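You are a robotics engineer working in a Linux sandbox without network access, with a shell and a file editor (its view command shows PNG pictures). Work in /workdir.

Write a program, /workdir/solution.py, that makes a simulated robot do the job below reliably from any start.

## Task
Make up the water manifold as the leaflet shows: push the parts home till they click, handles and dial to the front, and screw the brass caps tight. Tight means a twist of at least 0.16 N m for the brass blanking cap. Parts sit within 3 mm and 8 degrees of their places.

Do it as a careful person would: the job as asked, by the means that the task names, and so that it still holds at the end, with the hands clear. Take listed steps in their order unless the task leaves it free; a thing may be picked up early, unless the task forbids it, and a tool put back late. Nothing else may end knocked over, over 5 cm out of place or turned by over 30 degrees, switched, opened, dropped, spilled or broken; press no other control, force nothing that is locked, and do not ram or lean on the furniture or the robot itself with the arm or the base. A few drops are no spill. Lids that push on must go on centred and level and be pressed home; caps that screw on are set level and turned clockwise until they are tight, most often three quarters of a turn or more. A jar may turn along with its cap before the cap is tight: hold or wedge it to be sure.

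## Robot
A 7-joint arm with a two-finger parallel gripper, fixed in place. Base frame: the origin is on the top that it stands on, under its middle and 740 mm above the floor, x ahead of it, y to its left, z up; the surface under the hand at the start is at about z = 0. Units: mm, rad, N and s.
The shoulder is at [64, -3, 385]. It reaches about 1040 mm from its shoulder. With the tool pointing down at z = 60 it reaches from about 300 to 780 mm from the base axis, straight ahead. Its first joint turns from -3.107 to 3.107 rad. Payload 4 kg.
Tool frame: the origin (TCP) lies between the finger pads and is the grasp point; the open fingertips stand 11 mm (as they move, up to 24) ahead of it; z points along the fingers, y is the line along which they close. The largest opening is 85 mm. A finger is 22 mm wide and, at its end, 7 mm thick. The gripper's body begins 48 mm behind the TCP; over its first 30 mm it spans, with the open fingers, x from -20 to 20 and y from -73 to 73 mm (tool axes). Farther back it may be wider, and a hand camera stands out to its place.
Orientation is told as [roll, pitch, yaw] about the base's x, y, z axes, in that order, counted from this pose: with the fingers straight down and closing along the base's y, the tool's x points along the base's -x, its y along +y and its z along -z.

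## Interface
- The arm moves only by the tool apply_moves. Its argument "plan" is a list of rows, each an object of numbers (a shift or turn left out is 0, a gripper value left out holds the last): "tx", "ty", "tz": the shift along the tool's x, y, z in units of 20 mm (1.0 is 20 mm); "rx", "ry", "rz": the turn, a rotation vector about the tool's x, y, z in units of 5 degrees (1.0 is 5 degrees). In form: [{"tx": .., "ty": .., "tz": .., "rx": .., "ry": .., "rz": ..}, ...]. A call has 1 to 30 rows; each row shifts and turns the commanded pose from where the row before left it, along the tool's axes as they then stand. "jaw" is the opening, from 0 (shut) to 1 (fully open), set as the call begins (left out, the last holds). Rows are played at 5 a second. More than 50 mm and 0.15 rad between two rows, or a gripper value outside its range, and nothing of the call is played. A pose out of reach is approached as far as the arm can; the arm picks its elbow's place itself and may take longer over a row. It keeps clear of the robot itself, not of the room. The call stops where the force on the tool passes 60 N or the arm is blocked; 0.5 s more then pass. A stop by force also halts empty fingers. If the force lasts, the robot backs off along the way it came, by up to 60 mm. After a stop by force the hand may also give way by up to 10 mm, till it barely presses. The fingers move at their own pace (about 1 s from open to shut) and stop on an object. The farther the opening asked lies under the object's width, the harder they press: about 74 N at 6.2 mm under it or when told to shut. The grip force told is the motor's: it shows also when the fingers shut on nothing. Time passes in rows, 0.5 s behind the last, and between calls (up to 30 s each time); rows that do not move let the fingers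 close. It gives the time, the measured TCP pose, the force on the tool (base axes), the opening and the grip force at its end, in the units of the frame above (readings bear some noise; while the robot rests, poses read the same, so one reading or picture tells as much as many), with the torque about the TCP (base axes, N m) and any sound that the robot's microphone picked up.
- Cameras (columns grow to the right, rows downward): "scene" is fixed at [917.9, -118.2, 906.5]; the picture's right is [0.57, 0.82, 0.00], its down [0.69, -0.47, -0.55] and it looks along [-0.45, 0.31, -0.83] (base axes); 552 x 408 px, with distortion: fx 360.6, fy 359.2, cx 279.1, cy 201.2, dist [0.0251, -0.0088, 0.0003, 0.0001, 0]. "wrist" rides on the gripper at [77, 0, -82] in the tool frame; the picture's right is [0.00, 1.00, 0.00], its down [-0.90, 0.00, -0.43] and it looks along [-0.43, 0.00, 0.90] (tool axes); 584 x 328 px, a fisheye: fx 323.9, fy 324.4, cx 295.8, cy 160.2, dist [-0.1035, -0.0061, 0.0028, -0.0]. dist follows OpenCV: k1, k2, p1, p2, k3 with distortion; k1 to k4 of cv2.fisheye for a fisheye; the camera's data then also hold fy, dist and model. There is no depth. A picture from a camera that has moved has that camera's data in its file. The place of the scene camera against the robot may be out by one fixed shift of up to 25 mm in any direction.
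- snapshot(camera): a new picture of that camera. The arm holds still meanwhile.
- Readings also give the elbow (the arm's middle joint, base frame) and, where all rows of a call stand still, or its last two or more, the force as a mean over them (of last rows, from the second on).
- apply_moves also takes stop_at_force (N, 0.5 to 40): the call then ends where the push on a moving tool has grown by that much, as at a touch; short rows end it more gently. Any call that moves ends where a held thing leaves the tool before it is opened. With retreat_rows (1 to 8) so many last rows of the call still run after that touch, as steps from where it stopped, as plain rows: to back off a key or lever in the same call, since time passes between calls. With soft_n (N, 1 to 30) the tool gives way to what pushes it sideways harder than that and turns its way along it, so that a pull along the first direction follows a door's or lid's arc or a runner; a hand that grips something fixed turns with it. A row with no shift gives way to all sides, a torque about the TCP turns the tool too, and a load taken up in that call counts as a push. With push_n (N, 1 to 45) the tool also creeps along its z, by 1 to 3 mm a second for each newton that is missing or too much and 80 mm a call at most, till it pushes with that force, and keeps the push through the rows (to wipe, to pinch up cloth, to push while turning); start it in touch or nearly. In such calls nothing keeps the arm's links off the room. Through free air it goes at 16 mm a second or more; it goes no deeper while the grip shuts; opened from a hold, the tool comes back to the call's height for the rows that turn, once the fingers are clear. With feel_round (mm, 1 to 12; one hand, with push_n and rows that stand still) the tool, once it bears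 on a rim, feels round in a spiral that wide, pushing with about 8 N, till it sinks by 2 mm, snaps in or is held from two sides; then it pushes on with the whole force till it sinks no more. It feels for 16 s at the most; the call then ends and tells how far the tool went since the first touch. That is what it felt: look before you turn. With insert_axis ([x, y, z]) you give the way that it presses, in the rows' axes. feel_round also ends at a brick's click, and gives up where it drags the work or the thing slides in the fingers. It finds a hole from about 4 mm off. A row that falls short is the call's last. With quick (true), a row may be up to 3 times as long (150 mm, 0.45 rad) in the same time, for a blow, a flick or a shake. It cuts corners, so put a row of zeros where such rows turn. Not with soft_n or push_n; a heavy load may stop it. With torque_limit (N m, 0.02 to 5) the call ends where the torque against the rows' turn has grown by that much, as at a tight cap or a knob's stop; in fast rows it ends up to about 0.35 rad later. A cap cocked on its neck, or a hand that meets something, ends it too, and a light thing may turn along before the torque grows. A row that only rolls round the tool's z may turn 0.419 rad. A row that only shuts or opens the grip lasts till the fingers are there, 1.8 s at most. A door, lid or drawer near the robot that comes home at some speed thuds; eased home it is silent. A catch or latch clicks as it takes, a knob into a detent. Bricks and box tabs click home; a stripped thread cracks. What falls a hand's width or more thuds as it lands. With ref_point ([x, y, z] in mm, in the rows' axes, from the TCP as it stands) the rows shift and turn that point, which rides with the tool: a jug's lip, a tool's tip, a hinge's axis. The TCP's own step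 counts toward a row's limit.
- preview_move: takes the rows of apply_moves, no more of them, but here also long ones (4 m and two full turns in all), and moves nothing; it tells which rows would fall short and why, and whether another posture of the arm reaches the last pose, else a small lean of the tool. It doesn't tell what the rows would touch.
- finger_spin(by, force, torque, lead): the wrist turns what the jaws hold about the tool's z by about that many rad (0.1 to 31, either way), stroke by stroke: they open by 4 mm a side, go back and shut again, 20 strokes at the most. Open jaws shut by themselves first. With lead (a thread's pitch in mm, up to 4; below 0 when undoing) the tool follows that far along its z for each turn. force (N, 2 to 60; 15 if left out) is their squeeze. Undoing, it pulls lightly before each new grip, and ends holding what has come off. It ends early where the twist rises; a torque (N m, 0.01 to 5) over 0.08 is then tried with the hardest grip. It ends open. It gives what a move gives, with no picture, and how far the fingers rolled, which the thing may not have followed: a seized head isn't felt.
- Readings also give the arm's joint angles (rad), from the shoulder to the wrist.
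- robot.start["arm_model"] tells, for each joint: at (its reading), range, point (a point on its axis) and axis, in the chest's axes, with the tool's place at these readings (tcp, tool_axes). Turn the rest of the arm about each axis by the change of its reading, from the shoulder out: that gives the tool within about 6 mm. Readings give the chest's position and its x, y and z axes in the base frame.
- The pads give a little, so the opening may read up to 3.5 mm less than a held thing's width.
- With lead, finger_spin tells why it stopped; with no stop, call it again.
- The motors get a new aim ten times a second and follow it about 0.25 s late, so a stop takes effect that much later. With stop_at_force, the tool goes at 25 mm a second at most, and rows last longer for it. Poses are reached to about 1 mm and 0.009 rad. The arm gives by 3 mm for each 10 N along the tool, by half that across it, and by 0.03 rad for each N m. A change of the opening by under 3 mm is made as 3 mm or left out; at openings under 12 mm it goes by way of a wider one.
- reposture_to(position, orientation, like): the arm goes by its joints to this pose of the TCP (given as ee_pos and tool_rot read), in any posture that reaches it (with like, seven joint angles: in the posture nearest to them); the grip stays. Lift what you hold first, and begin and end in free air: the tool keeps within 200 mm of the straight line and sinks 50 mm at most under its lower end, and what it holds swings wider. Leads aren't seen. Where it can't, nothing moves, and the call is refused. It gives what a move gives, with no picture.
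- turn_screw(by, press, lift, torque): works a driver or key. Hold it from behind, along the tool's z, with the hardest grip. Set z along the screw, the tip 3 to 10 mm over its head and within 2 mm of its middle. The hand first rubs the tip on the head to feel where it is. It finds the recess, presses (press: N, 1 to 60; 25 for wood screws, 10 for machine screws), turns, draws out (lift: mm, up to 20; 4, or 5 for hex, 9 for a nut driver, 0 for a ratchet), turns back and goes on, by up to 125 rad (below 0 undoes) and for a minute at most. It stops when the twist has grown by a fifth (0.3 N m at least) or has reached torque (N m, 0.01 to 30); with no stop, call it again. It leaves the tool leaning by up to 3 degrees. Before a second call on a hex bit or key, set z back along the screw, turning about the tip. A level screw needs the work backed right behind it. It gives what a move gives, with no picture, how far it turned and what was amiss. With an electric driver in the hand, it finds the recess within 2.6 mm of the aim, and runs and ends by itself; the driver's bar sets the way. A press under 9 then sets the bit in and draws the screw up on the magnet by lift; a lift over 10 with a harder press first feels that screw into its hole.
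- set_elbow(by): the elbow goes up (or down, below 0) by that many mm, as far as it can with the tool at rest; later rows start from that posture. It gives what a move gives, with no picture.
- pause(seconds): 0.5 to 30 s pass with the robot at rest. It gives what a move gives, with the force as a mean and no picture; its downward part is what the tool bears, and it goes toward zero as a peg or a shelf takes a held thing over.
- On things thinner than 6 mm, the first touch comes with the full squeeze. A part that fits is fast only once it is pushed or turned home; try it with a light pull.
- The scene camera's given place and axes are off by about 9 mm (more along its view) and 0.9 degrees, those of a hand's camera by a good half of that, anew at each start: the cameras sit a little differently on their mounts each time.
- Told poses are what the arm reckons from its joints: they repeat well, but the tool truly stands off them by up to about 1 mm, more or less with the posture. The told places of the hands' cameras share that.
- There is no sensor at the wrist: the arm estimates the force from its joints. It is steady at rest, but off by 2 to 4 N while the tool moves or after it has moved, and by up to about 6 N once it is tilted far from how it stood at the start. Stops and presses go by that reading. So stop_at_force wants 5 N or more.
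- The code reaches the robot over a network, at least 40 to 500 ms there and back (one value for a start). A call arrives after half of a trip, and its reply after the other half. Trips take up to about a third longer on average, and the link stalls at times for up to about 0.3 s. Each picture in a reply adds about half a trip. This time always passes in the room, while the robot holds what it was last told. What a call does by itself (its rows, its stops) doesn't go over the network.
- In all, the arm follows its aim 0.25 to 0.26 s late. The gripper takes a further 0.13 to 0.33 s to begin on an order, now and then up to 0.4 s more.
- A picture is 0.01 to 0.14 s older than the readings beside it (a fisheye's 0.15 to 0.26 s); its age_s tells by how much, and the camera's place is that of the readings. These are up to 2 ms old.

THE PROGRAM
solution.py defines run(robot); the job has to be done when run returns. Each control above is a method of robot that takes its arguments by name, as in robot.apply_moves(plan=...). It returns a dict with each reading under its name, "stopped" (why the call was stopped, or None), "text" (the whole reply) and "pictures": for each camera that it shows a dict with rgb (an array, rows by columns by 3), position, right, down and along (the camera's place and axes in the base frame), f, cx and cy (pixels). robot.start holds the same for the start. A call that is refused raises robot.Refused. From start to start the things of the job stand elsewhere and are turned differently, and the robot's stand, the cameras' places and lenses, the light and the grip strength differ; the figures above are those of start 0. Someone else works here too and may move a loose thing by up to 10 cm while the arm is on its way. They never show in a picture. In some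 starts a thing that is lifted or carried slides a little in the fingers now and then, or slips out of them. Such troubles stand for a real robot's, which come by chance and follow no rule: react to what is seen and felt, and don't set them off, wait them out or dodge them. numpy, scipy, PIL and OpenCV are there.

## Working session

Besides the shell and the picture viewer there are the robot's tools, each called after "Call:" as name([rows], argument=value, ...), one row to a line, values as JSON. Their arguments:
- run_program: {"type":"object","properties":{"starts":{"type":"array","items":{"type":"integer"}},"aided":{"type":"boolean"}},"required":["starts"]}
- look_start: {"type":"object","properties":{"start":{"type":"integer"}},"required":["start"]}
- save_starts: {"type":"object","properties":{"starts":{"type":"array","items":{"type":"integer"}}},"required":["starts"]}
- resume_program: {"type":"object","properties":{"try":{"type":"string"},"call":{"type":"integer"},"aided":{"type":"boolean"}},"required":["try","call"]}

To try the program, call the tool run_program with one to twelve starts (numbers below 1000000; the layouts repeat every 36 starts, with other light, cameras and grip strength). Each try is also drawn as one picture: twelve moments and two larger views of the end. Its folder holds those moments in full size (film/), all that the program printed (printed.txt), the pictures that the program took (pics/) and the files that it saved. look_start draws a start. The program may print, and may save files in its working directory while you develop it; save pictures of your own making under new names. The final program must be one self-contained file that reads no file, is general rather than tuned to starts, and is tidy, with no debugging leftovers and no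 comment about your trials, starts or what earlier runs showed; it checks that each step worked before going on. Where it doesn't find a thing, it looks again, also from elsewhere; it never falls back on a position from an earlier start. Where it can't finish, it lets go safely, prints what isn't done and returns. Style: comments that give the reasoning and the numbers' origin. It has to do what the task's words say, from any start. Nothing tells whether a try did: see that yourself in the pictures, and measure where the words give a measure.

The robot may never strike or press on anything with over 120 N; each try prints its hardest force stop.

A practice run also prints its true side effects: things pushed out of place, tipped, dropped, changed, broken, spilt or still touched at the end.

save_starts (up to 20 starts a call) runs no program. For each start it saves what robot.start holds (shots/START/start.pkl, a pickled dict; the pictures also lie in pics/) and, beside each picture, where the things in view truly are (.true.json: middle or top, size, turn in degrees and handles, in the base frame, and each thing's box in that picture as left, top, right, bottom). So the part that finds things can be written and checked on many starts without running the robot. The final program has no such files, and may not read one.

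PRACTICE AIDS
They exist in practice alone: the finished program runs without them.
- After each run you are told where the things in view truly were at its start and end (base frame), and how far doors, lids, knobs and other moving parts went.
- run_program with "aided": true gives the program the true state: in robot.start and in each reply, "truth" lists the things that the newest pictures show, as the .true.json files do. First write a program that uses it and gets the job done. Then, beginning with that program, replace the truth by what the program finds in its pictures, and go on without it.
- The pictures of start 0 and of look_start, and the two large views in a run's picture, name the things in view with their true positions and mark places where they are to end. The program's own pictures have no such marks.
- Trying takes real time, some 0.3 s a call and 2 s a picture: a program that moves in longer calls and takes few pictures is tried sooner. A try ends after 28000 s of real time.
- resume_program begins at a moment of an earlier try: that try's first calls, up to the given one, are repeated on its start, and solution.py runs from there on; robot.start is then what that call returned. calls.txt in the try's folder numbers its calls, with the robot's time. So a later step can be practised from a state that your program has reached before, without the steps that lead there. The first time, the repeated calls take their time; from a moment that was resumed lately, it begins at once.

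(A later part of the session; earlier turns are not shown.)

```bash
cd /workdir; cat src/s1_model.py src/s2_arm.py
```

```text
"""Makes up the water manifold: pipes, valves, coupler, caps and gauge, in the leaflet's order.

Everything is found in the wrist camera's pictures, by matching small solid models of the
things.  The same models keep the hand clear of the things and say where a part may be held.
Lengths are in mm, forces in N, angles in rad; a pose is a 4 x 4 matrix in the base frame.
"""
import contextlib
import functools
import itertools

import cv2
import numpy as np
from scipy.optimize import least_squares
from scipy.spatial.transform import Rotation

X, Y, Z = np.eye(3)
DEG = np.pi / 180


class Trouble(Exception):
    """A step did not go as planned.  It may be tried again after a new look."""


class NoWay(Trouble):
    """The arm has no free way to a pose; nothing has moved."""


# ---------------------------------------------------------------------------- poses

def unit(v):
    return v / np.linalg.norm(v, axis=-1, keepdims=True)


def wrap(angle):
    return (angle + np.pi) % (2 * np.pi) - np.pi


def shift(v):
    pose = np.eye(4)
    pose[:3, 3] = v
    return pose


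def turn(rotation_vector):
    pose = np.eye(4)
    pose[:3, :3] = cv2.Rodrigues(np.array(rotation_vector, float))[0]
    return pose


def frame(origin, z, x):
    """The pose with this z axis whose x axis lies as near to x as it can."""
    z = unit(np.array(z, float))
    x = unit(x - z * (z @ x))
    pose = shift(origin)
    pose[:3, :3] = np.c_[x, np.cross(z, x), z]
    return pose


def on_bench(x, y, yaw):
    return shift([x, y, 0]) @ turn(Z * yaw)


def yaw_of(pose):
    return np.arctan2(pose[1, 0], pose[0, 0])


def heading(yaw):
    return np.array([np.cos(yaw), np.sin(yaw), 0])


def is_upright(pose):
    return abs(pose[2, 2]) > 0.9


def carry(pose, points):
    """Points (n x 3) given in the frame of a pose, or of a stack of poses, in the frame outside."""
    return points @ np.swapaxes(pose[..., :3, :3], -1, -2) + pose[..., None, :3, 3]


def difference(a, b):
    """Shift and rotation vector from pose a to pose b, in the axes of a."""
    step = np.linalg.inv(a) @ b
    return step[:3, 3], Rotation.from_matrix(step[:3, :3]).as_rotvec()


def straight(a, b, step, angle=0.13):
    """Poses on the straight way from a to b (a left out), at most step and angle apart."""
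    move, spin = difference(a, b)
    n = int(max(1, np.ceil(np.linalg.norm(move) / step), np.ceil(np.linalg.norm(spin) / angle)))
    return [a @ shift(move * i / n) @ turn(spin * i / n) for i in range(1, n + 1)]


def spaced(low, high, step):
    return np.linspace(low, high, int(np.ceil((high - low) / step)) + 1)


def lattice(*axes):
    return np.stack(np.meshgrid(*axes, indexing="ij"), -1).reshape(-1, len(axes))


# ---------------------------------------------------------------------------- solids

class Solid:
    """A box, or a cylinder about its z axis, with its half sizes and its colour class.

    Of a "plain" solid only the outline is matched in pictures, and of one without a colour nothing.
    """

    def __init__(self, pose, half, colour=None, is_round=False):
        self.pose, self.half = pose, np.array(half, float)
        self.colour, self.is_round = colour, is_round

    def distance(self, points):
        """Signed distance of points from the surface, negative inside."""
        p = np.abs((points - self.pose[:3, 3]) @ self.pose[:3, :3])
        if self.is_round:
            over = [np.hypot(p[..., 0], p[..., 1]) - self.half[0], p[..., 2] - self.half[2]]
        else:
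            over = [p[..., i] - self.half[i] for i in range(3)]
        return np.sqrt(sum(np.maximum(o, 0) ** 2 for o in over)) + np.minimum(np.maximum.reduce(over), 0)

    def entry(self, eye, rays, grow=0):
        """How far along each ray from the eye the solid begins; inf where the ray misses it."""
        eye, rays = (eye - self.pose[:3, 3]) @ self.pose[:3, :3], rays @ self.pose[:3, :3] + 1e-9
        half = self.half + grow
        one, other = (-half - eye) / rays, (half - eye) / rays
        near, far = np.minimum(one, other).max(-1), np.maximum(one, other).min(-1)
        if self.is_round:
            flat = rays[:, 0] ** 2 + rays[:, 1] ** 2
            middle = -(rays[:, :2] @ eye[:2]) / flat
            chord = np.sqrt(np.maximum(middle ** 2 + (half[0] ** 2 - eye[:2] @ eye[:2]) / flat, 0))
            near, far = np.maximum(near, middle - chord), np.minimum(far, middle + chord)
        return np.where((near < far) & (near > 0), near, np.inf)

    def skin(self, step):
        """Points on the surface, about step apart."""
        x, y, z = (spaced(-h, h, step) for h in self.half)
        if self.is_round:
            around = spaced(0, 2 * np.pi, min(step / self.half[0], 0.8))[1:]
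            r, a, h = lattice(spaced(0, self.half[0], step), around, z).T
            points = np.c_[r * np.cos(a), r * np.sin(a), h]
        else:
            points = lattice(x, y, z)
        points = carry(self.pose, np.unique(points.round(3), axis=0))
        return points[self.distance(points) > -0.01]

    def outline(self, eye, step):
        """Points on the edges that may show from the eye, and the edges' directions there."""
        lines = []
        if self.is_round:
            r, h = self.half[0], self.half[2]
            around = spaced(0, 2 * np.pi, min(step / r, 0.4))[1:]
            ring = np.c_[np.cos(around), np.sin(around), 0 * around]
            lines += [(r * ring + Z * end, np.cross(Z, ring)) for end in (-h, h)]
            eye = (eye - self.pose[:3, 3]) @ self.pose[:3, :3]
            if np.hypot(*eye[:2]) > r:
                for side in (-1, 1):
                    a = np.arctan2(eye[1], eye[0]) + side * np.arccos(r / np.hypot(*eye[:2]))
                    lines.append((lattice([r * np.cos(a)], [r * np.sin(a)], spaced(-h, h, step)), Z))
        else:
            for along in range(3):
                axes = [spaced(-h, h, step) if i == along else (-h, h) for i, h in enumerate(self.half)]
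                lines.append((lattice(*axes), np.eye(3)[along]))
        points = np.concatenate([p for p, _ in lines])
        tangents = np.concatenate([np.broadcast_to(t, p.shape) for p, t in lines])
        return carry(self.pose, points), tangents @ self.pose[:3, :3].T


def box(low, high, colour=None):
    low, high = np.array(low, float), np.array(high, float)
    return Solid(shift((low + high) / 2), (high - low) / 2, colour)


def rod(start, end, radius, colour=None, axis=Z, at=(0, 0, 0)):
    """A cylinder that runs from start to end along a main axis through the point at."""
    pose = frame(np.array(at) + axis * (start + end) / 2, axis, np.roll(axis, 1))
    return Solid(pose, (radius, radius, (end - start) / 2), colour, True)


class Thing:
    """Solids that move together.  The pose is None while it is not known.

    A thing of the kind "room" is only space that the hand keeps out of; it hides nothing.
    """

    def __init__(self, name, solids, pose=None, kind="fixture"):
        self.name, self.solids, self.pose, self.kind = name, solids, pose, kind
        corners = np.concatenate([carry(s.pose, lattice(*zip(-s.half, s.half))) for s in solids])
        self.bounds = box(corners.min(0), corners.max(0))

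    def distance(self, points):
        """Signed distance of points that are given in the thing's own frame."""
        return np.minimum.reduce([s.distance(points) for s in self.solids])

    def gap(self, points, limit):
        """Distance of base frame points from the thing, told up to limit."""
        local = (points - self.pose[:3, 3]) @ self.pose[:3, :3]
        near = (np.abs(local - self.bounds.pose[:3, 3]) < self.bounds.half + limit).all(-1)
        gaps = np.full(near.shape, float(limit))
        if near.any():
            gaps[near] = np.minimum(self.distance(local[near]), limit)
        return gaps

    def entry(self, eye, rays, grow=0):
        """How far along each ray from the eye, both in the base frame, the thing begins."""
        eye, rays = (eye - self.pose[:3, 3]) @ self.pose[:3, :3], rays @ self.pose[:3, :3]
        depth = np.full(len(rays), np.inf)
        inside = self.bounds.distance(eye) < 2 * grow + 1
        near = np.isfinite(self.bounds.entry(eye, rays, grow)) | inside
        if near.any():
            depth[near] = np.minimum.reduce([s.entry(eye, rays[near], grow) for s in self.solids])
        return depth

    @property
    def middle(self):
        return (self.pose @ self.bounds.pose)[:3, 3]


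def gaps(things, points, limit):
    return np.minimum.reduce([np.full(points.shape[:-1], float(limit))] + [t.gap(points, limit) for t in things])


def in_sight(points, eye, things, slack=1):
    """Which of the points no thing hides from the eye."""
    rays, free = unit(points - eye), np.ones(len(points), bool)
    for thing in things:
        if thing.kind != "room":
            free &= thing.entry(eye, rays) > np.linalg.norm(points - eye, axis=1) - slack
    return free


# ---------------------------------------------------------------------------- the kit
# All sizes are the things' own, measured in close pictures.  A part's frame has its origin in
# the middle of the end that goes on first, z along its axis and x towards its handle or dial.

def standing(height=0):
    return shift(Z * height)


def upside_down(length):
    return shift(Z * length) @ turn(X * np.pi)


def lying(length, height, roll=0):
    """The part's axis lies along x at this height; at roll 0 its front looks along y."""
    return frame([-length / 2, 0, height], X, np.array([0, np.cos(roll), np.sin(roll)]))


class Part(Thing):
    """A loose part.  rests names the ways in which it can rest on the bench.

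    pinches tell where it can be held across while it lies, the best place first, as (place along
    the axis, width there, how far the middle of that width lies to the front).  top_hold is (width,
    how far the fingertips reach down from the upper end).
    """

    def __init__(self, kind, name, solids, length, rests, pinches, top_hold):
        super().__init__(name, solids, kind=kind)
        self.length, self.rests = length, rests
        self.pinches, self.top_hold = pinches, top_hold
        self.has_front = kind in ("valve", "gauge")
        self.reversible = kind in ("pipe", "coupler")
        self.handy = ("lying", "rolled over", "standing") if kind == "cap" else ("lying", "rolled over")
        self.skin = np.concatenate([s.skin(7) for s in solids])
        self.place = None           # where it belongs: its port's x and the height of its foot
        self.seat = None            # its pose there, with its front to the front
        self.base = None            # for a cap, the valve that it goes on
        self.seated = False         # it has been put there, if only loosely
        self.turned = 0             # for a cap, how far it has been screwed on


def pipe(name, length):
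    # Its ends show a dark bore in a glinting rim.
    solids = [rod(0, 0.1, 7.5, "plain"), rod(0.1, length - 0.1, 7.5, "copper"), rod(length - 0.1, length, 7.5, "plain")]
    pinches = [(length - 20, 15, 0), (length / 2, 15, 0), (length - 2, 15, 0)]
    return Part("pipe", name, solids, length, {"lying": lying(length, 7.5)}, pinches, (15, 24))


def valve(colour):
    # Its flat brass end mirrors the lamps, so that may show in any colour.
    solids = [rod(0.8, 3.3, 10.5, "dark"), rod(3.3, 19, 13.5, "white"), rod(19, 48, 12.7, "white"),
              rod(48, 53.5, 13, colour), rod(53.5, 57.5, 14, "white"), rod(57.5, 67.9, 12.2, "brass"),
              rod(67.9, 68, 12.2, "plain"), rod(12, 18.5, 7.3, colour, X, (0, 0, 40.5)),
              box((18.5, -15.3, 35), (26, 15.3, 46), colour)]
    # It rolls until one end of its lever meets the bench.
    rests = {"lying": lying(68, 13.8, 3 * DEG), "rolled over": lying(68, 13.8, 177 * DEG),
             "standing": standing(), "upside down": upside_down(68)}
    return Part("valve", colour + " valve", solids, 68, rests, [(40.5, 41, 6.5), (18, 27, 0), (5, 27, 0), (62, 28, 0)], (24, 9.5))


def coupler():
    solids = [rod(0, 3, 10.8, "dark"), rod(3, 53, 13, "white"), rod(53, 56, 10.8, "dark")]
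    rests = {"lying": lying(56, 13.5), "standing": standing()}
    return Part("coupler", "coupler", solids, 56, rests, [(28, 26, 0), (42, 27, 0), (53, 27, 0)], (27, 20))


def cap():
    rests = {"standing": standing(), "upside down": upside_down(18), "lying": lying(18, 16)}
    # Its ribbed side is chamfered down to a flat top.
    solids = [rod(0, 16, 15.5, "polished"), rod(16, 18, 13.7, "polished")]
    return Part("cap", "cap", solids, 18, rests, [(11, 32, 0)], (32, 12.5))


def gauge():
    solids = [rod(0, 36, 7.5, "brass"), rod(36, 47, 9, "brass"), rod(-12, 11.5, 25, "dark", X, (0, 0, 71)),
              rod(11.5, 12, 22, "dial", X, (0, 0, 71))]
    rests = {"lying": lying(96, 12, -90 * DEG), "standing": standing()}
    return Part("gauge", "gauge", solids, 96, rests, [(71, 50, 0), (23, 15, 0), (12, 15, 0), (3, 15, 0)], (24, 36))


# The manifold's frame has its origin on the bench under the middle of the board; x runs from
# the blue inlet to the far end, and y away from the labels, so that -y is the front.
BOARD = (170, 55, 12)       # half its length, half its width, its thickness
PORTS = (-99, -33, 33, 99)
PORT_FLOOR, PORT_MOUTH = 49, 72
SOCKET_DEPTH = 26           # of the valves and the coupler
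CAP_SET, CAP_TRAVEL = 5, 7  # a cap set on a valve overlaps its thread by 5, and screws down 7 more
PITCH = 2


def port(x):
    return [rod(31, PORT_MOUTH - 2.5, 13.5, "white", at=(x, 0, 0)),
            rod(PORT_MOUTH - 2.5, PORT_MOUTH, 11, "dark", at=(x, 0, 0)),
            rod(PORT_MOUTH - 0.1, PORT_MOUTH, 8, "dark", at=(x, 0, 0))]


def manifold():
    runs = [(-195, -180, 12, "blue"), (-180, -155, 11, "copper"), (-152, -125, 18, "white"),
            (-125, 120, 15, "white"), (120, 150, 18, "white"), (150, 168, 12, "white"),
            (-73, -59, 17.5, "dark"), (59, 73, 17.5, "dark")]
    solids = [rod(*run, X, (0, 0, 31)) for run in runs] + [s for x in PORTS for s in port(x)]
    return Thing("manifold", solids + [box((-BOARD[0], -BOARD[1], 0), BOARD, "plain")])


# The pipes' rack is screwed down beside the board; a pipe's foot stands 6 above the bench in it.
RACK_HOLES = [(-291.5 + 48 * i, 85, 6) for i in range(-2, 3)]
BENCH = ((-590, -310, 0), (560, 400, 0))        # the bench's top without a rim of 25


def rack():
    return Thing("rack", [box((-411.5, 62, 0), (-171.5, 108, 28))])


def leaflet():
    """An A3 card that leans back by 30 degrees on two gussets; the origin lies under its middle."""
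    foot, ridge = np.array([0, -96, 0]), np.array([0, 57, 265])
    card = Solid(frame((foot + ridge) / 2, ridge - foot, X), (210, 1, 153), "white")
    steps = [box((-208, -94 + 0.577 * (z + 30), z), (208, 96 - 0.147 * z, z + 30)) for z in range(0, 240, 30)]
    return Thing("leaflet", [card] + steps)


def stand():
    """The robot's own pedestal, plate, first link and pole.  It will not come within 6 mm of the plate."""
    solids = [rod(0, 72, 102, at=(10, 0, 0)), box((-111, -133, 66), (124, 226, 104)),
< truncated lines 355-437 >
...ean_y, 0])
            @ DOWN @ turn(Z * spin) @ shift(Z * WRIST))


def strain(pose):
    """How awkward a pose is for the arm with its elbow up: 0 is easy, inf is out of reach."""
    bearing, reach, height, _, _, spin = to_polar(pose)
    span = np.hypot(reach, height)
    # The elbow's range leaves the wrist 243 to 735 from the shoulder; beyond 1.75 rad to the
    # left the upper arm comes near the pole.
    if not 246 < span < 722 or reach < 150 or not -2.4 < bearing < 1.75:
        return np.inf
    slope = np.arctan2(height, reach) - np.arccos((FOREARM ** 2 + span ** 2 - UPPER_ARM ** 2) / (2 * FOREARM * span))
    forearm = np.array([np.cos(slope) * np.cos(bearing), np.cos(slope) * np.sin(bearing), np.sin(slope)])
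    bend = np.arccos(np.clip(forearm @ pose[:3, 2], -1, 1))
    if bend > 1.95:
        return np.inf
    return (max(0, 290 - span) / 35 + max(0, 265 - span) / 4 + max(0, span - 680) / 40 + max(0, bend - 1.6) * 3
            + max(0, 0.35 - bend) * 3 + max(0, abs(spin) - 2) * 1.5 + max(0, bearing - 1.4) * 3)


class Joints:
    """The arm's kinematics, from the model that the robot gives at the start."""

    def __init__(self, start):
        model = start["arm_model"]
        chest = shift(start["chest position"])
        chest[:3, :3] = np.array(start["chest axes"]).T
        self.zero = np.array(model["at"])
        # The joints keep a little short of their ends; the elbow's last bit is needed close to the robot.
        self.range = np.array(model["range"]) + np.outer([0.06, 0.06, 0.06, 0.005, 0.06, 0.06, 0.06], [1, -1])
        self.points = carry(chest, np.array(model["point"]))
        self.axes = unit(np.array(model["axis"]) @ chest[:3, :3].T)
        axes = np.array(model["tool_axes"])
        self.tool = chest @ frame(model["tcp"], axes[2], axes[0])

    def forward(self, angles):
        """The tool's pose, and a point on each joint's axis with the axes' directions."""
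        moved, points, axes = np.eye(4), [], []
        for point, axis, angle in zip(self.points, self.axes, angles - self.zero):
            points.append(moved[:3, :3] @ point + moved[:3, 3])
            axes.append(moved[:3, :3] @ axis)
            step = turn(axis * angle)
            step[:3, 3] = point - step[:3, :3] @ point
            moved = moved @ step
        return moved @ self.tool, np.array(points), np.array(axes)

    def track(self, angles, path):
        """The joint angles at the end of a path, or None where the arm cannot follow it.

        Like the arm's controller this takes the least joint motion.
        """
        for goal in path:
            for _ in range(8):
                pose, points, axes = self.forward(angles)
                spin = cv2.Rodrigues(goal[:3, :3] @ pose[:3, :3].T)[0][:, 0]
                error = np.r_[(goal[:3, 3] - pose[:3, 3]) / 300, spin]
                if np.linalg.norm(error) < 0.004:
                    break
                jacobian = np.c_[np.cross(axes, pose[:3, 3] - points) / 300, axes].T
                step = jacobian.T @ np.linalg.solve(jacobian @ jacobian.T + 5e-4 * np.eye(6), error)
                angles = np.clip(angles + step, *self.range.T)
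            else:
                return None
        return angles

    def postures(self, pose, near):
        """Joint angles for a tool pose, the easiest first.  They differ in the elbow's swing and the wrist's flip.

        The last is the one to which rows would lead from the posture near.
        """
        wrist = pose[:3, 3] - WRIST * pose[:3, 2] - SHOULDER
        cosine = (wrist @ wrist - UPPER_ARM ** 2 - FOREARM ** 2) / (2 * UPPER_ARM * FOREARM)
        options = []
        for swing in np.arange(-3, 4) * 0.35:
            angles = np.array([0, 0, swing, np.arccos(np.clip(cosine, -1, 1)), 0, 0, 0])
            x, y, z = self.forward(angles)[1][5] - SHOULDER
            ahead = np.sqrt(max(wrist[:2] @ wrist[:2] - y * y, 0))
            angles[0] = np.arctan2(wrist[1], wrist[0]) - np.arctan2(y, ahead)
            angles[1] = np.arctan2(ahead, wrist[2]) - np.arctan2(x, z)
            # The wrist's three joints turn about the tool's -z, -y and -z.
            rest = self.forward(angles)[0][:3, :3].T @ pose[:3, :3]
            hand = np.array([np.arctan2(rest[1, 2], rest[0, 2]), np.arccos(np.clip(rest[2, 2], -1, 1)),
                             np.arctan2(rest[2, 1], -rest[2, 0])])
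            for wrist_angles in (-hand, wrap(hand * [-1, 1, -1] + [np.pi, 0, np.pi])):
                posture = np.r_[angles[:4], wrist_angles]
                # Short moves from there want room to the joints' ends and to the pole, and a bent wrist.
                cramped = np.maximum(0, np.abs(posture[4:]) - (1.5, 1.7, 2.3)).sum() + max(0, posture[0] - 1.2)
                cost = abs(swing) + 3 * cramped + 3 * max(0, 0.35 - hand[1]) + 0.25 * np.abs(posture - near).max()
                options.append((cost, posture))
        for _, posture in sorted(options, key=lambda option: option[0])[:9] + [(0, near)]:
            exact = self.track(np.clip(posture, *self.range.T), [pose])
            if exact is not None:
                yield exact


def link_points(points):
    """Points along the upper arm and the forearm, which are about 50 mm in radius."""
    return np.r_[np.linspace(points[2], points[3], 6), np.linspace(points[3], points[5], 9)]


class Arm:
    """Moves the tool clear of the known things, and keeps count of the commanded pose."""

    def __init__(self, robot, obstacles):
        self.robot, self.obstacles = robot, obstacles
        self.joints = Joints(robot.start)
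        self.reading = robot.start
        self.pose = tool_pose(self.reading)
        self.opening = OPEN
        self.load = None            # points of a held part, in the tool frame
        self.sounds = ""            # the names of all that was heard, one after the other

    @property
    def measured(self):
        return tool_pose(self.reading)

    @property
    def angles(self):
        return np.array(self.reading["joint angles"])

    @property
    def force(self):
        return np.array(self.reading["ft_force"])

    @property
    def width(self):
        return self.reading["gripper_width"]

    def call(self, control, **arguments):
        try:
            self.reading = getattr(self.robot, control)(**arguments)
        except self.robot.Refused as refusal:
            raise Trouble(f"{control} was refused: {refusal}")
        self.sounds += str(self.reading.get("heard") or "")
        return self.reading["stopped"]

    def play(self, path, **options):
        """Plays up to 30 poses as rows.  Returns why the call stopped early, or None."""
        rows = []
        for a, b in zip([self.pose] + path, path):
            move, spin = difference(a, b)
            values = np.r_[move / 20, spin / (5 * DEG)]
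            rows.append(dict(zip(("tx", "ty", "tz", "rx", "ry", "rz"), values.tolist())))
        stopped = self.call("apply_moves", plan=rows, **options)
        self.pose = path[-1]
        if not stopped and "out of reach" in self.reading["text"]:
            stopped = "out of reach"
        if stopped:
            self.pose = self.measured
        return stopped

    def move(self, goal, step=30):
        """A short straight move that is expected to meet nothing."""
        self.follow(straight(self.pose, goal, step))

    def feel(self, goal, force, step=5):
        """A slow straight move that ends at a touch.  Tells whether there was one."""
        path = straight(self.pose, goal, step)
        for first in range(0, len(path), 30):
            stopped = self.play(path[first:first + 30], stop_at_force=force)
            if stopped and "as much as was asked" not in stopped:
                raise Trouble(stopped)
            if stopped:
                return True
        return False

    def aim(self, goal):
        """What to command to get to a goal farther on: the joints' friction holds the tool off by up to 2 mm."""
        return shift((self.pose - self.measured)[:3, 3].clip(-2, 2)) @ goal

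    def swing(self, goal, posture, splits=3):
        """Takes the tool to a pose by turning each joint evenly to its angle in the posture."""
        orientation = Rotation.from_matrix(goal[:3, :3] @ UPRIGHT).as_euler("xyz")
        try:
            stopped = self.call("reposture_to", position=goal[:3, 3].tolist(), orientation=orientation.tolist(),
                                like=posture.tolist())
        except Trouble:
            # The robot refuses a wide swing, above all with a load, but takes the same way in pieces.
            # Rows will do for a small piece that passes near its pole.
            print("  swing refused", splits)
            if not splits:
                print("rows instead of a swing", self.angles.round(2).tolist(), posture.round(2).tolist())
                return self.move(goal)
            half_way = (self.angles + posture) / 2
            self.swing(self.joints.forward(half_way)[0], half_way, splits - 1)
            return self.swing(goal, posture, splits - 1)
        self.pose = self.measured if stopped else goal
        if stopped:
            raise Trouble(stopped)

    def roll(self, goal):
        """Turns the tool about its own axis by the last joint alone, so that the others do not shake it."""
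        self.swing(goal, self.angles - np.eye(7)[6] * difference(self.measured, goal)[1][2])

    def grip(self, opening):
        if abs(opening - self.opening) > 0.5:
            self.opening = opening
            self.play([self.pose], jaw=min(opening / OPEN, 1))

    def follow(self, path):
        """Plays a path that is expected to meet nothing."""
        for first in range(0, len(path), 30):
            stopped = self.play(path[first:first + 30])
            if stopped:
                raise Trouble(stopped)
        move, spin = difference(self.pose, self.measured)
        if np.linalg.norm(move) > 6 or np.linalg.norm(spin) > 0.05:
            self.pose = self.measured
            raise Trouble("the tool fell short of its pose")

    def clearance(self, poses, opening, load=None, ignore=(), limit=30):
        """For each tool pose the least gap between the things and the hand with its load."""
        points = hand_points(opening) if load is None else np.r_[hand_points(opening), load]
        things = [t for t in self.obstacles() if t not in ignore]
        return gaps(things, carry(np.array(poses), points), limit).min(-1)

    @staticmethod
    def hop(poses, points, things, margin):
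        """Lifts a row of poses into the lowest arch on which the points pass over the things, or gives None."""
        points = carry(np.array(poses), points)
        lifts = np.maximum(0, margin - points[..., 2].min(-1))
        for _ in range(24):
            raised = points + lifts[:, None, None] * Z
            blocked = gaps(things, raised, margin).min(-1) < margin
            if not blocked.any():
                return [shift(Z * lift) @ pose for lift, pose in zip(lifts, poses)]
            # The neighbours of a blocked pose rise too, since the hand sweeps what lies between.
            lifts += 18 * (np.convolve(blocked, [1, 1, 1])[1:-1] > 0)
            lifts = np.minimum(np.maximum.accumulate(lifts), np.maximum.accumulate(lifts[::-1])[::-1])
        return None

    def can_swing(self, angles, posture, points, things, margin):
        """Whether the hand's points and the arm's links stay clear on the even way between two postures."""
        count = int(np.abs(posture - angles) @ (24, 24, 12, 18, 8, 10, 4)) + 2       # the hand then steps by some 30 mm
        tools, places, _ = map(np.array, zip(*map(self.joints.forward, np.linspace(angles, posture, count))))
        links = gaps([t for t in things if t.name != "stand"], np.array([link_points(p) for p in places]), 70).min(-1)
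        points = carry(tools[1:], points)
        # An arm that stands too near to something may still move away from it.
        return links.min() >= links[0] and points[..., 2].min() > margin and gaps(things, points, margin).min() >= margin

    def swings(self, angles, arch, *room):
        """Poses with their postures that lead to the arch's end: at once if that is free, else by way of its middle."""
        postures = self.joints.postures(arch[-1], angles)
        for posture in itertools.islice(postures, 2) if len(arch) > 1 else postures:
            if self.can_swing(angles, posture, *room):
                return [(arch[-1], posture)]
        if len(arch) == 1:
            raise NoWay("the arm has no free way")
        first = self.swings(angles, arch[:len(arch) // 2], *room)
        return first + self.swings(first[-1][1], arch[len(arch) // 2:], *room)

    def plan(self, start, angles, goal, opening, load=None, ignore=()):
        """A free way up, round the robot's axis and down: its top at the start, its swings, its last posture.

        The long part goes by the joints, since rows would let the elbow sag and the wrist flip over.
        """
        points = hand_points(opening) if load is None else np.r_[hand_points(opening), load]
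        things = [t for t in self.obstacles() if t not in ignore]
        a, b = to_polar(start), to_polar(goal)
        change = np.abs(b - a)
        length = change[0] * max(a[1], b[1]) + np.hypot(*change[1:3]) + 150 * np.hypot(*change[3:5])
        count = int(max(length / 42, (np.linalg.norm(change[3:]) + change[0]) / 0.16)) + 2
        # A higher arch leaves room for the wrist to flip over; a closer one gets out of a tight corner.
        for height, margin in ((20, 13), (60, 13), (10, 7)):
            arch = self.hop([from_polar(*p) for p in np.linspace(a, b, count)], points, things, height)
            if arch is None:
                continue
            up, down = straight(start, arch[0], 25), straight(arch[-1], goal, 25)
            at_top = self.joints.track(angles, up)
            if at_top is None or self.clearance(up + down, opening, ignore=ignore, limit=1).min() < 0:
                continue
            with contextlib.suppress(NoWay):
                swings = self.swings(at_top, arch[1:], points, things, margin)
                at_goal = self.joints.track(swings[-1][1], down)
                if at_goal is not None:
                    return arch[0], swings, at_goal
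        raise NoWay("the arm has no free way")

    def go(self, goal, opening=None):
        """Travels to a pose over whatever stands between.  An empty hand takes the opening on the way."""
        width = self.width if opening is None else max(opening, self.width)
        top, swings, _ = self.plan(self.pose, self.angles, goal, width, self.load)
        if top[2, 3] > self.pose[2, 3] + 1:
            self.move(top)
        if opening is not None:
            self.grip(opening)
        for pose, posture in swings:
            self.swing(pose, posture)
        if goal[2, 3] < self.pose[2, 3] - 1:
            self.move(goal)
```

```bash
cd /workdir; sed -n 350,368p src/s1_model.py; sed -n 1,72p src/s2_arm.py
```

```text
def stand():
    """The robot's own pedestal, plate, first link and pole.  It will not come within 6 mm of the plate."""
    solids = [rod(0, 72, 102, at=(10, 0, 0)), box((-111, -133, 66), (124, 226, 104)),
              rod(98, 440, 55, at=(60, 0, 0)), rod(98, 112, 47, at=(-58, 175, 0)),
              rod(98, 1400, 32, at=(-58, 175, 0))]
    return Thing("stand", solids, np.eye(4))


def walls():
    """The wall behind the bench and the shutters at its far end, in the manifold's frame."""
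    solids = [box((-1500, 445, -100), (1500, 900, 1800)), box((595, -1500, -100), (1100, 900, 1800))]
    return Thing("walls", solids, kind="room")


def floor_space(height):
    """All room up to a height, for the time in which a thing that may be so high has not been found."""
    return Thing("floor space", [box((-1500, -1500, -100), (1500, 1500, height))], np.eye(4), "room")


# ---------------------------------------------------------------------------- the arm

OPEN = 85
SHOULDER = np.array([60., 0, 385])      # where the first two joints' axes cross
UPPER_ARM, FOREARM = 421, 314
WRIST = 309                             # from the TCP back to the wrist's middle joint
DOWN = np.diag([1., -1, -1, 1])         # fingers down, camera outwards: the last joint's middle
UPRIGHT = np.diag([-1., 1, -1])         # the tool's axes where its told orientation is zero
SPRING = 0.38                           # mm that the arm gives for each N of downward push


def fingertip(width):
    """How far the fingertips stand ahead of the TCP: the fingers swing on 57 mm links."""
    return 24.3 - 57.15 * (1 - np.cos(np.arcsin((width / 2 - 5.5) / 57.15)))


def hand_body():
    """Palm, body, camera and the arm's last links, in the tool frame."""
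    return Thing("hand", [box((-20, -45, -88), (20, 45, -47)), rod(-140, -80, 38), rod(-355, -140, 45),
                          box((-52, -25, -116), (0, 25, -80)), box((30, -15, -111), (96, 15, -79)),
                          box((0, -48, -161), (78, 48, -136))], np.eye(4))


BODY_POINTS = np.concatenate([s.skin(14 if s.half[2] < 50 else 25) for s in hand_body().solids])
BODY_POINTS = BODY_POINTS[hand_body().distance(BODY_POINTS) > -0.1]


@functools.lru_cache(maxsize=64)
def hand_points(width):
    """Points on the hand's surface at this opening, in the tool frame."""
    tip, half = fingertip(width), width / 2
    knots = [-90, -68, tip - 44, tip - 30, tip - 17, tip]
    knuckle = 60 + 0.14 * width
    points = []
    for z in spaced(-90, tip, 6):
        outer = np.interp(z, knots, [knuckle, knuckle, half + 29, half + 15, half + 9, half + 7])
        inner = np.interp(z, knots, [30, 30, half + 3, half, half, half])
        side = np.interp(z, knots, [20, 20, 19, 12, 11, 11])
        section = np.r_[lattice([-side, side], spaced(inner, outer - 8, 10), [z]),
                        lattice([-min(side, 14), 0, min(side, 14)], [outer], [z])]
        points += [section, section * [1, -1, 1]]
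    return np.concatenate(points + [BODY_POINTS])


def tool_pose(reading):
    pose = shift(reading["ee_pos"])
    pose[:3, :3] = Rotation.from_euler("xyz", reading["tool_rot"]).as_matrix() @ UPRIGHT
    return pose


def lean_of(tool):
    return np.arccos(np.clip(-tool[2, 2], -1, 1))


def to_polar(pose):
    """A tool pose as the arm feels it: bearing, reach and height of the wrist, lean (2), spin."""
    wrist = pose[:3, 3] - WRIST * pose[:3, 2] - SHOULDER
    bearing = np.arctan2(wrist[1], wrist[0])
    local = turn(-Z * bearing) @ pose
    lean = np.cross(-Z, local[:3, 2])
    lean *= np.arccos(np.clip(-local[2, 2], -1, 1)) / max(np.linalg.norm(lean), 1e-9)
    spin = yaw_of(DOWN @ turn(-lean) @ local)
    return np.array([bearing, np.hypot(*wrist[:2]), wrist[2], lean[0], lean[1], spin])


def from_polar(bearing, reach, height, lean_x, lean_y, spin):
    return (shift(SHOULDER) @ turn(Z * bearing) @ shift([reach, 0, height]) @ turn([lean_x, lean_y, 0])
            @ DOWN @ turn(Z * spin) @ shift(Z * WRIST))
```

```bash
cd /workdir; cat src/s3_vis.py
```

```text
# ---------------------------------------------------------------------------- pictures

# How each colour looks beside the bench's wood, which takes out exposure and colour cast.  A row
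# is a share, then mean and spread of three log ratios: brightness, red to green, blue to green.
# The figures are the clusters that the things' pixels form in light, in shade and in glare.
COLOURS = {
    "bench": [(0.60, 0.0, 0.12, 0.0, 0.018, 0.0, 0.026), (0.20, -0.3, 0.3, 0.02, 0.022, -0.02, 0.035),
              (0.17, 0.13, 0.12, -0.04, 0.022, 0.06, 0.032), (0.02, -1.0, 0.5, 0.0, 0.05, 0.0, 0.07)],
    "white": [(0.8, 0.42, 0.18, -0.17, 0.03, 0.24, 0.036), (0.2, -0.1, 0.28, -0.11, 0.05, 0.16, 0.06)],
    "dial": [(1.0, 0.2, 0.3, -0.17, 0.03, 0.24, 0.04)],
    "dark": [(0.8, -0.55, 0.42, -0.17, 0.032, 0.25, 0.038), (0.2, -1.4, 0.35, -0.05, 0.07, 0.08, 0.1)],
    "brass": [(0.5, -0.4, 0.4, 0.03, 0.055, -0.41, 0.09), (0.45, -0.9, 0.35, 0.17, 0.07, -0.68, 0.17),
              (0.05, 0.4, 0.15, -0.08, 0.06, -0.4, 0.12)],
    "polished": [(0.45, -0.4, 0.4, 0.03, 0.055, -0.41, 0.09), (0.35, -0.9, 0.35, 0.17, 0.07, -0.68, 0.17),
                 (0.2, 0.55, 0.13, -0.15, 0.06, -0.08, 0.22)],
    "copper": [(0.45, -0.8, 0.25, 0.53, 0.07, -0.52, 0.13), (0.4, -0.65, 0.35, 0.35, 0.1, -0.27, 0.12),
               (0.15, -2.1, 0.4, 0.66, 0.22, 0.0, 0.25)],
    "blue": [(0.6, -0.35, 0.3, -0.6, 0.12, 0.78, 0.09), (0.4, -0.3, 0.45, -0.36, 0.1, 0.6, 0.11)],
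    "red": [(0.5, -0.85, 0.35, 0.9, 0.16, 0.07, 0.1), (0.5, -0.2, 0.3, 0.47, 0.22, 0.19, 0.06)],
    "green": [(0.65, -0.75, 0.35, -0.76, 0.15, -0.29, 0.1), (0.35, -0.2, 0.3, -0.5, 0.14, -0.05, 0.11)],
}
ANY_COLOUR = 0.06       # density of a colour that is none of these
# A colour only has to be likelier than the bench, since white in shade may look like dark in glare.
# But the gauge's dial has to be told from its back.
RIVALS = {"bench": [], "dial": ["bench", "dark"]}


def log_colours(rgb):
    """Brightness and the two colour ratios; 8 counts are added to calm the noise in the dark."""
    logs = np.log(rgb.astype(np.float32) + 8)
    return np.stack([logs.mean(-1), logs[..., 0] - logs[..., 1], logs[..., 2] - logs[..., 1]], -1)


def colour_evidence(rgb, wood):
    """For each colour an image that runs from -1 (surely not) to 1 (surely so)."""
    logs = log_colours(cv2.GaussianBlur(rgb.astype(np.float32), (0, 0), 0.6))
    # The exposure changes from picture to picture, so the wood's brightness is read from each.
    is_wood = np.abs(logs[..., 1:] - wood).max(-1) < 0.06
    level = np.median(logs[is_wood, 0]) if is_wood.mean() > 0.05 else np.log(150)
    grain = (1.2 * np.exp(-logs[..., :1])) ** 2
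    logs -= np.r_[level, wood].astype(np.float32)
    density = {}
    for colour, rows in COLOURS.items():
        density[colour] = 0
        for share, *figures in rows:
            variance = np.float32(figures[1::2]) ** 2 + grain
            exponent = ((logs - np.float32(figures[0::2])) ** 2 / variance).sum(-1)
            density[colour] += share * np.exp(-exponent / 2) / np.sqrt((2 * np.pi) ** 3 * variance.prod(-1))
    evidence = {}
    for colour, own in density.items():
        other = ANY_COLOUR + sum(density[rival] for rival in RIVALS.get(colour, ["bench"]))
        evidence[colour] = ((own - other) / (own + other)).astype(np.float32)
    return evidence


def edge_tensor(rgb):
    """Products of the colour gradients (xx, xy, yy) over the local brightness."""
    image = cv2.GaussianBlur(rgb.astype(np.float32), (0, 0), 0.7)
    light = cv2.GaussianBlur(image.mean(-1), (0, 0), 5)[..., None] + 25
    # Shadows and highlights change the brightness alone, so a change of hue counts for more.
    image = 2.5 * image - 1.9 * image.mean(-1, keepdims=True)
    gx, gy = (cv2.Scharr(image, -1, *order) / (32 * light) for order in ((1, 0), (0, 1)))
    return np.dstack([(gx * gx).sum(-1), (gx * gy).sum(-1), (gy * gy).sum(-1)])


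def told_pose(picture):
    """The camera's pose as the robot tells it: x to the right, y down, z along the view."""
    return frame(picture["position"], picture["along"], np.array(picture["right"], float))


class View:
    """A picture of the wrist camera.  The camera's mount is shared, so a calibration reaches all views."""

    def __init__(self, picture, camera, width):
        self.camera, self.told = camera, told_pose(picture)
        self.rgb = np.asarray(picture["rgb"])
        self.usable = camera.image_circle.copy()
        hand = hand_points(width)
        for side in (1, -1):
            finger = carry(np.linalg.inv(camera.in_tool @ camera.mount), hand[(hand[:, 2] > -60) & (side * hand[:, 1] > 0)])
            hull = cv2.convexHull(camera.pixels(finger).round().astype(np.int32))
            cv2.fillConvexPoly(self.usable, hull, 0)
            cv2.polylines(self.usable, [hull], True, 0, 21)

    def evidence(self):
        return {colour: image * self.usable for colour, image in colour_evidence(self.rgb, self.camera.wood).items()}

    def edges(self):
        return edge_tensor(self.rgb) * self.usable[..., None]

    @property
    def pose(self):
        return self.told @ self.camera.mount

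    @property
    def eye(self):
        return self.pose[:3, 3]

    def project(self, points):
        return self.camera.pixels(carry(np.linalg.inv(self.pose), points))

    def sample(self, image, points):
        """The image's values where the points show, and 0 outside of the picture."""
        pixels = self.project(points).astype(np.float32)
        table = np.resize(pixels, (pixels.size // 2048 + 1, 1024, 2))       # remap wants short rows
        values = cv2.remap(image, table, None, cv2.INTER_LINEAR).reshape(-1, *image.shape[2:])
        return values[:pixels.size // 2].reshape(pixels.shape[:-1] + image.shape[2:])

    def uncovered(self, thing, grow):
        """A mask of the pixels on which the thing does not show.  The board does not count: parts may lie on it."""
        rays = self.camera.rays[::2, ::2] @ self.pose[:3, :3].T
        thing = Thing(thing.name, [solid for solid in thing.solids if solid.colour != "plain"], thing.pose)
        free = np.isinf(thing.entry(self.eye, rays.reshape(-1, 3), grow))
        return cv2.resize(np.float32(free).reshape(rays.shape[:2]), self.usable.shape[::-1])

    def shows(self, points, hiders, rim=0):
        """Which points lie in the usable part of the picture, rim pixels from its edge, and are not hidden."""
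        usable = cv2.erode(self.usable, np.ones((2 * rim + 1,) * 2, np.uint8), borderValue=0)
        return (self.sample(usable, points) > 0.9) & in_sight(points, self.eye, hiders)


class Camera:
    """The wrist camera.  mount is its true pose relative to the told one, wood the bench's hue."""

    def __init__(self, arm):
        picture = arm.reading["pictures"]["wrist"]
        self.arm, self.mount, self.wood = arm, np.eye(4), None
        self.in_tool = np.linalg.inv(arm.measured) @ told_pose(picture)
        self.focus, self.centre = np.array([picture["f"], picture["fy"]]), np.array([picture["cx"], picture["cy"]])
        self.bend = np.r_[np.array(picture["dist"])[::-1], 1]
        offsets = (np.dstack(np.indices(np.shape(picture["rgb"])[:2])[::-1]) - self.centre + 1e-6) / self.focus
        radius, angles = np.linalg.norm(offsets, axis=-1), np.linspace(0, 1.35, 300)
        angle = np.interp(radius, angles * np.polyval(self.bend, angles ** 2), angles)
        self.rays = np.dstack([unit(offsets) * np.sin(angle)[..., None], np.cos(angle)])
        # The lens lights the picture up to 0.88 focal lengths from its middle.
        self.image_circle = (radius < 0.86).astype(np.float32)
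        self.image_circle[[0, -1]] = 0

    def pixels(self, points):
        """Pixels of points in the camera's frame, by OpenCV's fisheye model."""
        off_axis = np.hypot(points[..., 0], points[..., 1]) + 1e-9
        angle = np.minimum(np.arctan2(off_axis, points[..., 2]), 1.35)
        return points[..., :2] * (angle * np.polyval(self.bend, angle ** 2) / off_axis)[..., None] * self.focus + self.centre

    def shoot(self):
        # A picture is up to 0.26 s old, so the arm has to have stood still for that long.
        self.arm.call("pause", seconds=0.5)
        return View(self.arm.robot.snapshot(camera="wrist")["pictures"]["wrist"], self, self.arm.width)

    def learn_wood(self, views):
        """Of all that shows in pictures from above, the wood is the only large thing that is warm in hue."""
        logs = np.concatenate([log_colours(view.rgb[view.usable > 0]) for view in views])
        hues = logs[logs[:, 0] > np.median(logs[:, 0]) - 0.2, 1:]
        warmth = hues[:, 0] - hues[:, 1]
        self.wood = np.median(hues[warmth > np.percentile(warmth, 70)], axis=0)
        for reach in (0.12, 0.08, 0.08):
            self.wood = np.median(hues[np.abs(hues - self.wood).max(-1) < reach], axis=0)

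    def viewpoints(self, target, distance, sight, spin):
        """Tool poses that aim the camera at the target, the nearest to the wished sight and spin first."""
        to_tool, options = np.linalg.inv(self.in_tool), []
        around = frame(target, sight, X + 0.01 * Y)
        for off, side in [(0, 0)] + list(itertools.product((15, 30, 45), range(0, 360, 45))):
            for roll in range(0, 360, 20):
                pose = around @ turn(Z * side * DEG) @ turn(X * off * DEG) @ turn(Z * (roll - side) * DEG)
                tool = pose @ shift(-Z * distance) @ to_tool
                cost = strain(tool) + 3 * off * DEG + 2 * max(0, lean_of(tool) - 30 * DEG)
                if cost < np.inf:
                    options.append((cost + 0.8 * abs(to_polar(tool)[5] - spin), tool))
        for _, tool in sorted(options, key=lambda option: option[0]):
            if (self.arm.clearance([tool], OPEN)[0] >= 20 and carry(tool, hand_points(OPEN))[:, 2].min() > 20
                    and in_sight(target[None], (tool @ self.in_tool)[:3, 3], self.arm.obstacles(), slack=50)[0]):
                yield tool

    def look(self, target, distance, sight=-Z, spin=None):
        """Takes a picture of the target from about this distance."""
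        if spin is None:
            spin = np.clip(to_polar(self.arm.pose)[5], -1.5, 1.5)
        for tool in itertools.islice(self.viewpoints(np.array(target, float), distance, sight, spin), 0, 36, 3):
            try:
                self.arm.go(tool, OPEN)
            except NoWay:
                continue
            return self.shoot()
        raise NoWay("no place from which to look")


# ---------------------------------------------------------------------------- matching models

def cast(thing, eye, step):
    """Points on the thing as an eye in its frame sees it, by colour; "bench" is a halo round it."""
    across = frame(thing.bounds.pose[:3, 3], thing.bounds.pose[:3, 3] - eye, X + 0.1 * Y + 0.01 * Z)
    corners = carry(np.linalg.inv(across) @ thing.bounds.pose, lattice(*zip(-thing.bounds.half, thing.bounds.half)))
    distance = np.linalg.norm(across[:3, 3] - eye)
    reach = np.abs(corners[:, :2] * distance / np.maximum(distance + corners[:, 2:], distance / 3)).max(0) + 12
    rays = unit(carry(across, lattice(*(np.arange(step / 2 - r, r, step) for r in reach), [0])) - eye)
    depths = np.array([solid.entry(eye, rays) for solid in thing.solids])
    depth, colours = depths.min(0), np.array([solid.colour or "" for solid in thing.solids])[depths.argmin(0)]
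    inner, outer = (np.min([s.entry(eye, rays, grow) for s in thing.solids if s.colour in COLOURS], axis=0)
                    for grow in (3, 9))
    halo = np.isinf(inner) & np.isfinite(outer)
    faces = {"bench": eye + rays[halo] * (outer[halo, None] + 9)}
    for colour in sorted(set(colours[np.isfinite(depth)]) & set(COLOURS)):
        hit = np.isfinite(depth) & (colours == colour)
        faces[colour] = eye + rays[hit] * depth[hit, None]
    return faces


class Sketch:
    """How a thing would show in a view: coloured points on its faces and points on its outline."""

    def __init__(self, thing, view, others):
        self.view, pose = view, thing.pose
        eye = carry(np.linalg.inv(pose), view.eye[None])[0]
        pixel = np.linalg.norm(thing.middle - view.eye) / view.camera.focus[0]
        step = max(pixel, np.sqrt(np.prod(np.sort(thing.bounds.half)[1:]) / 250))

        faces = cast(thing, eye, step)
        whole = sum(len(points) for colour, points in faces.items() if colour != "bench")
        self.faces = {colour: points[view.shows(carry(pose, points), others)] for colour, points in faces.items()}
        self.halo = self.faces.pop("bench")
        self.count = sum(map(len, self.faces.values()))
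        self.share = self.count / max(whole, 1)
        self.area = self.count * (step / pixel) ** 2            # in pixels
        points, tangents = map(np.concatenate, zip(*(s.outline(eye, 1.5 * step) for s in thing.solids if s.colour)))
        seen = view.shows(carry(pose, points), others + [thing]) & (thing.distance(points) > -0.1)
        self.outline = points[seen]
        along = view.project(carry(pose, self.outline + tangents[seen])) - view.project(carry(pose, self.outline))
        self.length = np.linalg.norm(along, axis=1) + 1e-9
        ny, nx = along.T / self.length * [[-1], [1]]
        self.across = np.c_[nx * nx, 2 * nx * ny, ny * ny]

    def colour_match(self, poses):
        """From -1 to 1: how well the picture's colours bear out the thing at each of the poses."""
        view = self.view
        total = sum(view.sample(view.evidence[c], carry(poses, p)).sum(-1) for c, p in self.faces.items())
        return total / max(self.count, 1)

    def verdict(self, pose):
        """The colour match, held down where one of the thing's main colours is lacking."""
        each = [self.view.sample(self.view.evidence[c], carry(pose, p)).mean()
                for c, p in self.faces.items() if len(p) > self.count / 8]
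        return min(self.colour_match(pose), min(each) + 0.8)

    def halo_match(self, poses):
        return self.view.sample(self.view.evidence["bench"], carry(poses, self.halo)).sum(-1) / max(len(self.halo), 1)

    def edge_match(self, poses):
        """From 0 to about 1: how well the picture's edges follow the outline."""
        tensor = self.view.sample(self.view.edges, carry(poses, self.outline))
        across = np.maximum((tensor * self.across).sum(-1), 0)
        strength = np.log1p(across / (0.002 + tensor[..., 0] + tensor[..., 2] - across).clip(0.002)) / 3
        return strength @ self.length / max(self.length.sum(), 1e-9)

    def match(self, poses):
        return self.colour_match(poses) + 0.3 * self.halo_match(poses) + self.edge_match(poses)


def refine(thing, views, others, reach, finest=0.15, slant=0):
    """Moves the thing to where it matches the views best, within reach (x, y, z, yaw), coarse to fine.

    The axis of a lying part may also rise or fall by up to slant.  Returns the colour match and the
    edge match there; a view counts by the area that it shows.
    """
    step = np.r_[reach, slant] / 2
    for level in itertools.count():
        if level in (0, 2):
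            sketches = [s for s in (Sketch(thing, view, others) for view in views) if s.count > 8 and s.share > 0.25]
            if not sketches:
                return -1, 0
            weights = np.array([s.area for s in sketches]) / sum(s.area for s in sketches)
        offsets = lattice(*(np.arange(-2, 3) * s if s else [0] for s in step))
        across = np.cross(Z, thing.pose[:3, 2])
        turns = {(yaw, rise): shift(thing.middle) @ turn(Z * yaw + across * rise) @ shift(-thing.middle) @ thing.pose
                 for yaw, rise in np.unique(offsets[:, 3:], axis=0)}
        poses = np.array([turns[yaw, rise] for yaw, rise in offsets[:, 3:]])
        poses[:, :3, 3] += offsets[:, :3]
        scores = weights @ [s.match(poses) for s in sketches]
        thing.pose = poses[np.argmax(scores - 1e-6 * np.abs(offsets).sum(1))]
        if step[:3].max() <= finest:
            return weights @ [(s.verdict(thing.pose), s.edge_match(thing.pose)) for s in sketches]
        step /= 2


class Chart:
    """Maps that pool several views, leaving out where known things show.

    They cover a level rectangle, given by two corners in the frame of a pose, with cells step apart.
    """

    def __init__(self, views, known, pose, corners, step):
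        self.views, self.pose, self.step = views, pose, step
        self.axes = [np.arange(corners[0][i], corners[1][i], step) for i in (0, 1)]
        self.masks, self.tables = [view.usable for view in views], {}
        for thing in known:
            self.cover(thing)

    def cover(self, thing):
        self.masks = [mask * view.uncovered(thing, 4) for mask, view in zip(self.masks, self.views)]

    def covers(self, point):
        local = carry(np.linalg.inv(self.pose), point[None])[0]
        return all(axis[0] < local[i] < axis[-1] for i, axis in enumerate(self.axes))

    def evidence(self, colour, height):
        """The map of a colour's evidence at a height; near and steep views count the most."""
        if height not in self.tables:
            grid = carry(self.pose, lattice(*self.axes, [height])).reshape(len(self.axes[0]), -1, 3)
            self.tables[height] = [(view.project(grid).astype(np.float32),
                                    np.float32(400 * view.eye[2] / np.linalg.norm(grid - view.eye, axis=-1) ** 2) ** 2)
                                   for view in self.views]
        total, weight = 0, 0.02
        for view, mask, (pixels, trust) in zip(self.views, self.masks, self.tables[height]):
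            total += trust * cv2.remap(view.evidence[colour] * mask, pixels, None, cv2.INTER_LINEAR)
            weight += trust * cv2.remap(mask, pixels, None, cv2.INTER_LINEAR)
        return total / weight

    def search(self, thing, rest):
        """Scores and poses of the three best matches of the thing in this way of resting."""
        faces = cast(thing, carry(np.linalg.inv(rest), 3000 * Z[None])[0], self.step / 2)
        # A colour counts by the root of its area, so that a small handle tells the valves apart.
        inside = sum(np.sqrt(len(points)) for colour, points in faces.items() if colour != "bench")
        # The thing is cut into level layers of one colour; each is slid over the map for its height.
        layers = []
        for colour, points in faces.items():
            points = carry(rest, points)
            levels = points[:, 2] // 40
            for level in set(levels):
                layer = points[levels == level]
                weight = 0.7 / len(points) if colour == "bench" else 1 / (inside * np.sqrt(len(points)))
                layers.append((weight * self.evidence(colour, round(layer[:, 2].mean() / 5) * 5), layer))
        reach = int(max(np.linalg.norm(layer[:, :2], axis=1).max() for _, layer in layers) / self.step) + 1
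        cells = (np.arange(-reach, reach + 2) - 0.5) * self.step
        yaws, scores = spaced(0, 2 * np.pi, 2 / reach)[1:], []
        for yaw in yaws:
            kernels = [np.histogram2d(*carry(turn(Z * yaw), layer)[:, :2].T, cells)[0] for _, layer in layers]
            scores.append(sum(cv2.filter2D(image, -1, kernel, borderType=cv2.BORDER_CONSTANT)
                              for (image, _), kernel in zip(layers, kernels)))
        best, found = np.max(scores, axis=0), []
        for _ in range(3):
            i, j = np.unravel_index(best.argmax(), best.shape)
            yaw = yaws[np.argmax([image[i, j] for image in scores])]
            found.append((best[i, j], self.pose @ on_bench(self.axes[0][i], self.axes[1][j], yaw) @ rest))
            cv2.circle(best, (int(j), int(i)), reach // 2, -9, -1)
        return found


def calibrate(camera, board, close, far):
    """Finds the camera's mount and the manifold's pose from where the ports' mouths show in the views.

    Close views that differ by the tool's spin tell the mount's side shift, the ports' known
    spacing tells its depth, and the far views its tilt.  Returns the misfit in pixels.
    """
    mouths = np.array([(x, 0, PORT_MOUTH) for x in PORTS], float)
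    for views, reach in ((close, (24, 24, 24, 0.06)), (close + far, (4, 4, 0, 0.02))):
        sightings = []
        for view in views:
            seen = Thing("manifold", board.solids, board.pose)
            refine(seen, [view], [], reach, finest=1)
            for mouth in mouths:
                one = Thing("port", port(mouth[0]), seen.pose)
                _, edge = refine(one, [view], [], (2, 2, 0, 0), finest=0.1)
                if edge > 0.3 and view.shows(carry(one.pose, mouth[None]), [], rim=15)[0]:
                    sightings.append((view, mouth, view.project(carry(one.pose, mouth[None]))[0]))

        def misfits(values):
            camera.mount = shift(values[:3]) @ turn(values[3:6] / 1000)
            board.pose = on_bench(values[6], values[7], values[8] / 1000)
            errors = [view.project(carry(board.pose, mouth[None]))[0] - pixel for view, mouth, pixel in sightings]
            # The mount is off by some 6 mm and 8 mrad; that weak prior steadies the solution.
            return np.r_[np.ravel(errors), values[:6] / (20, 20, 30, 15, 15, 15)]

        if len(sightings) < 8:
            return np.inf
        guess = np.r_[np.zeros(6), board.pose[:2, 3], 1000 * yaw_of(board.pose)]
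        errors = misfits(least_squares(misfits, guess, loss="soft_l1", f_scale=0.7).x)[:-6]
    return np.sqrt(np.mean(errors ** 2))
```

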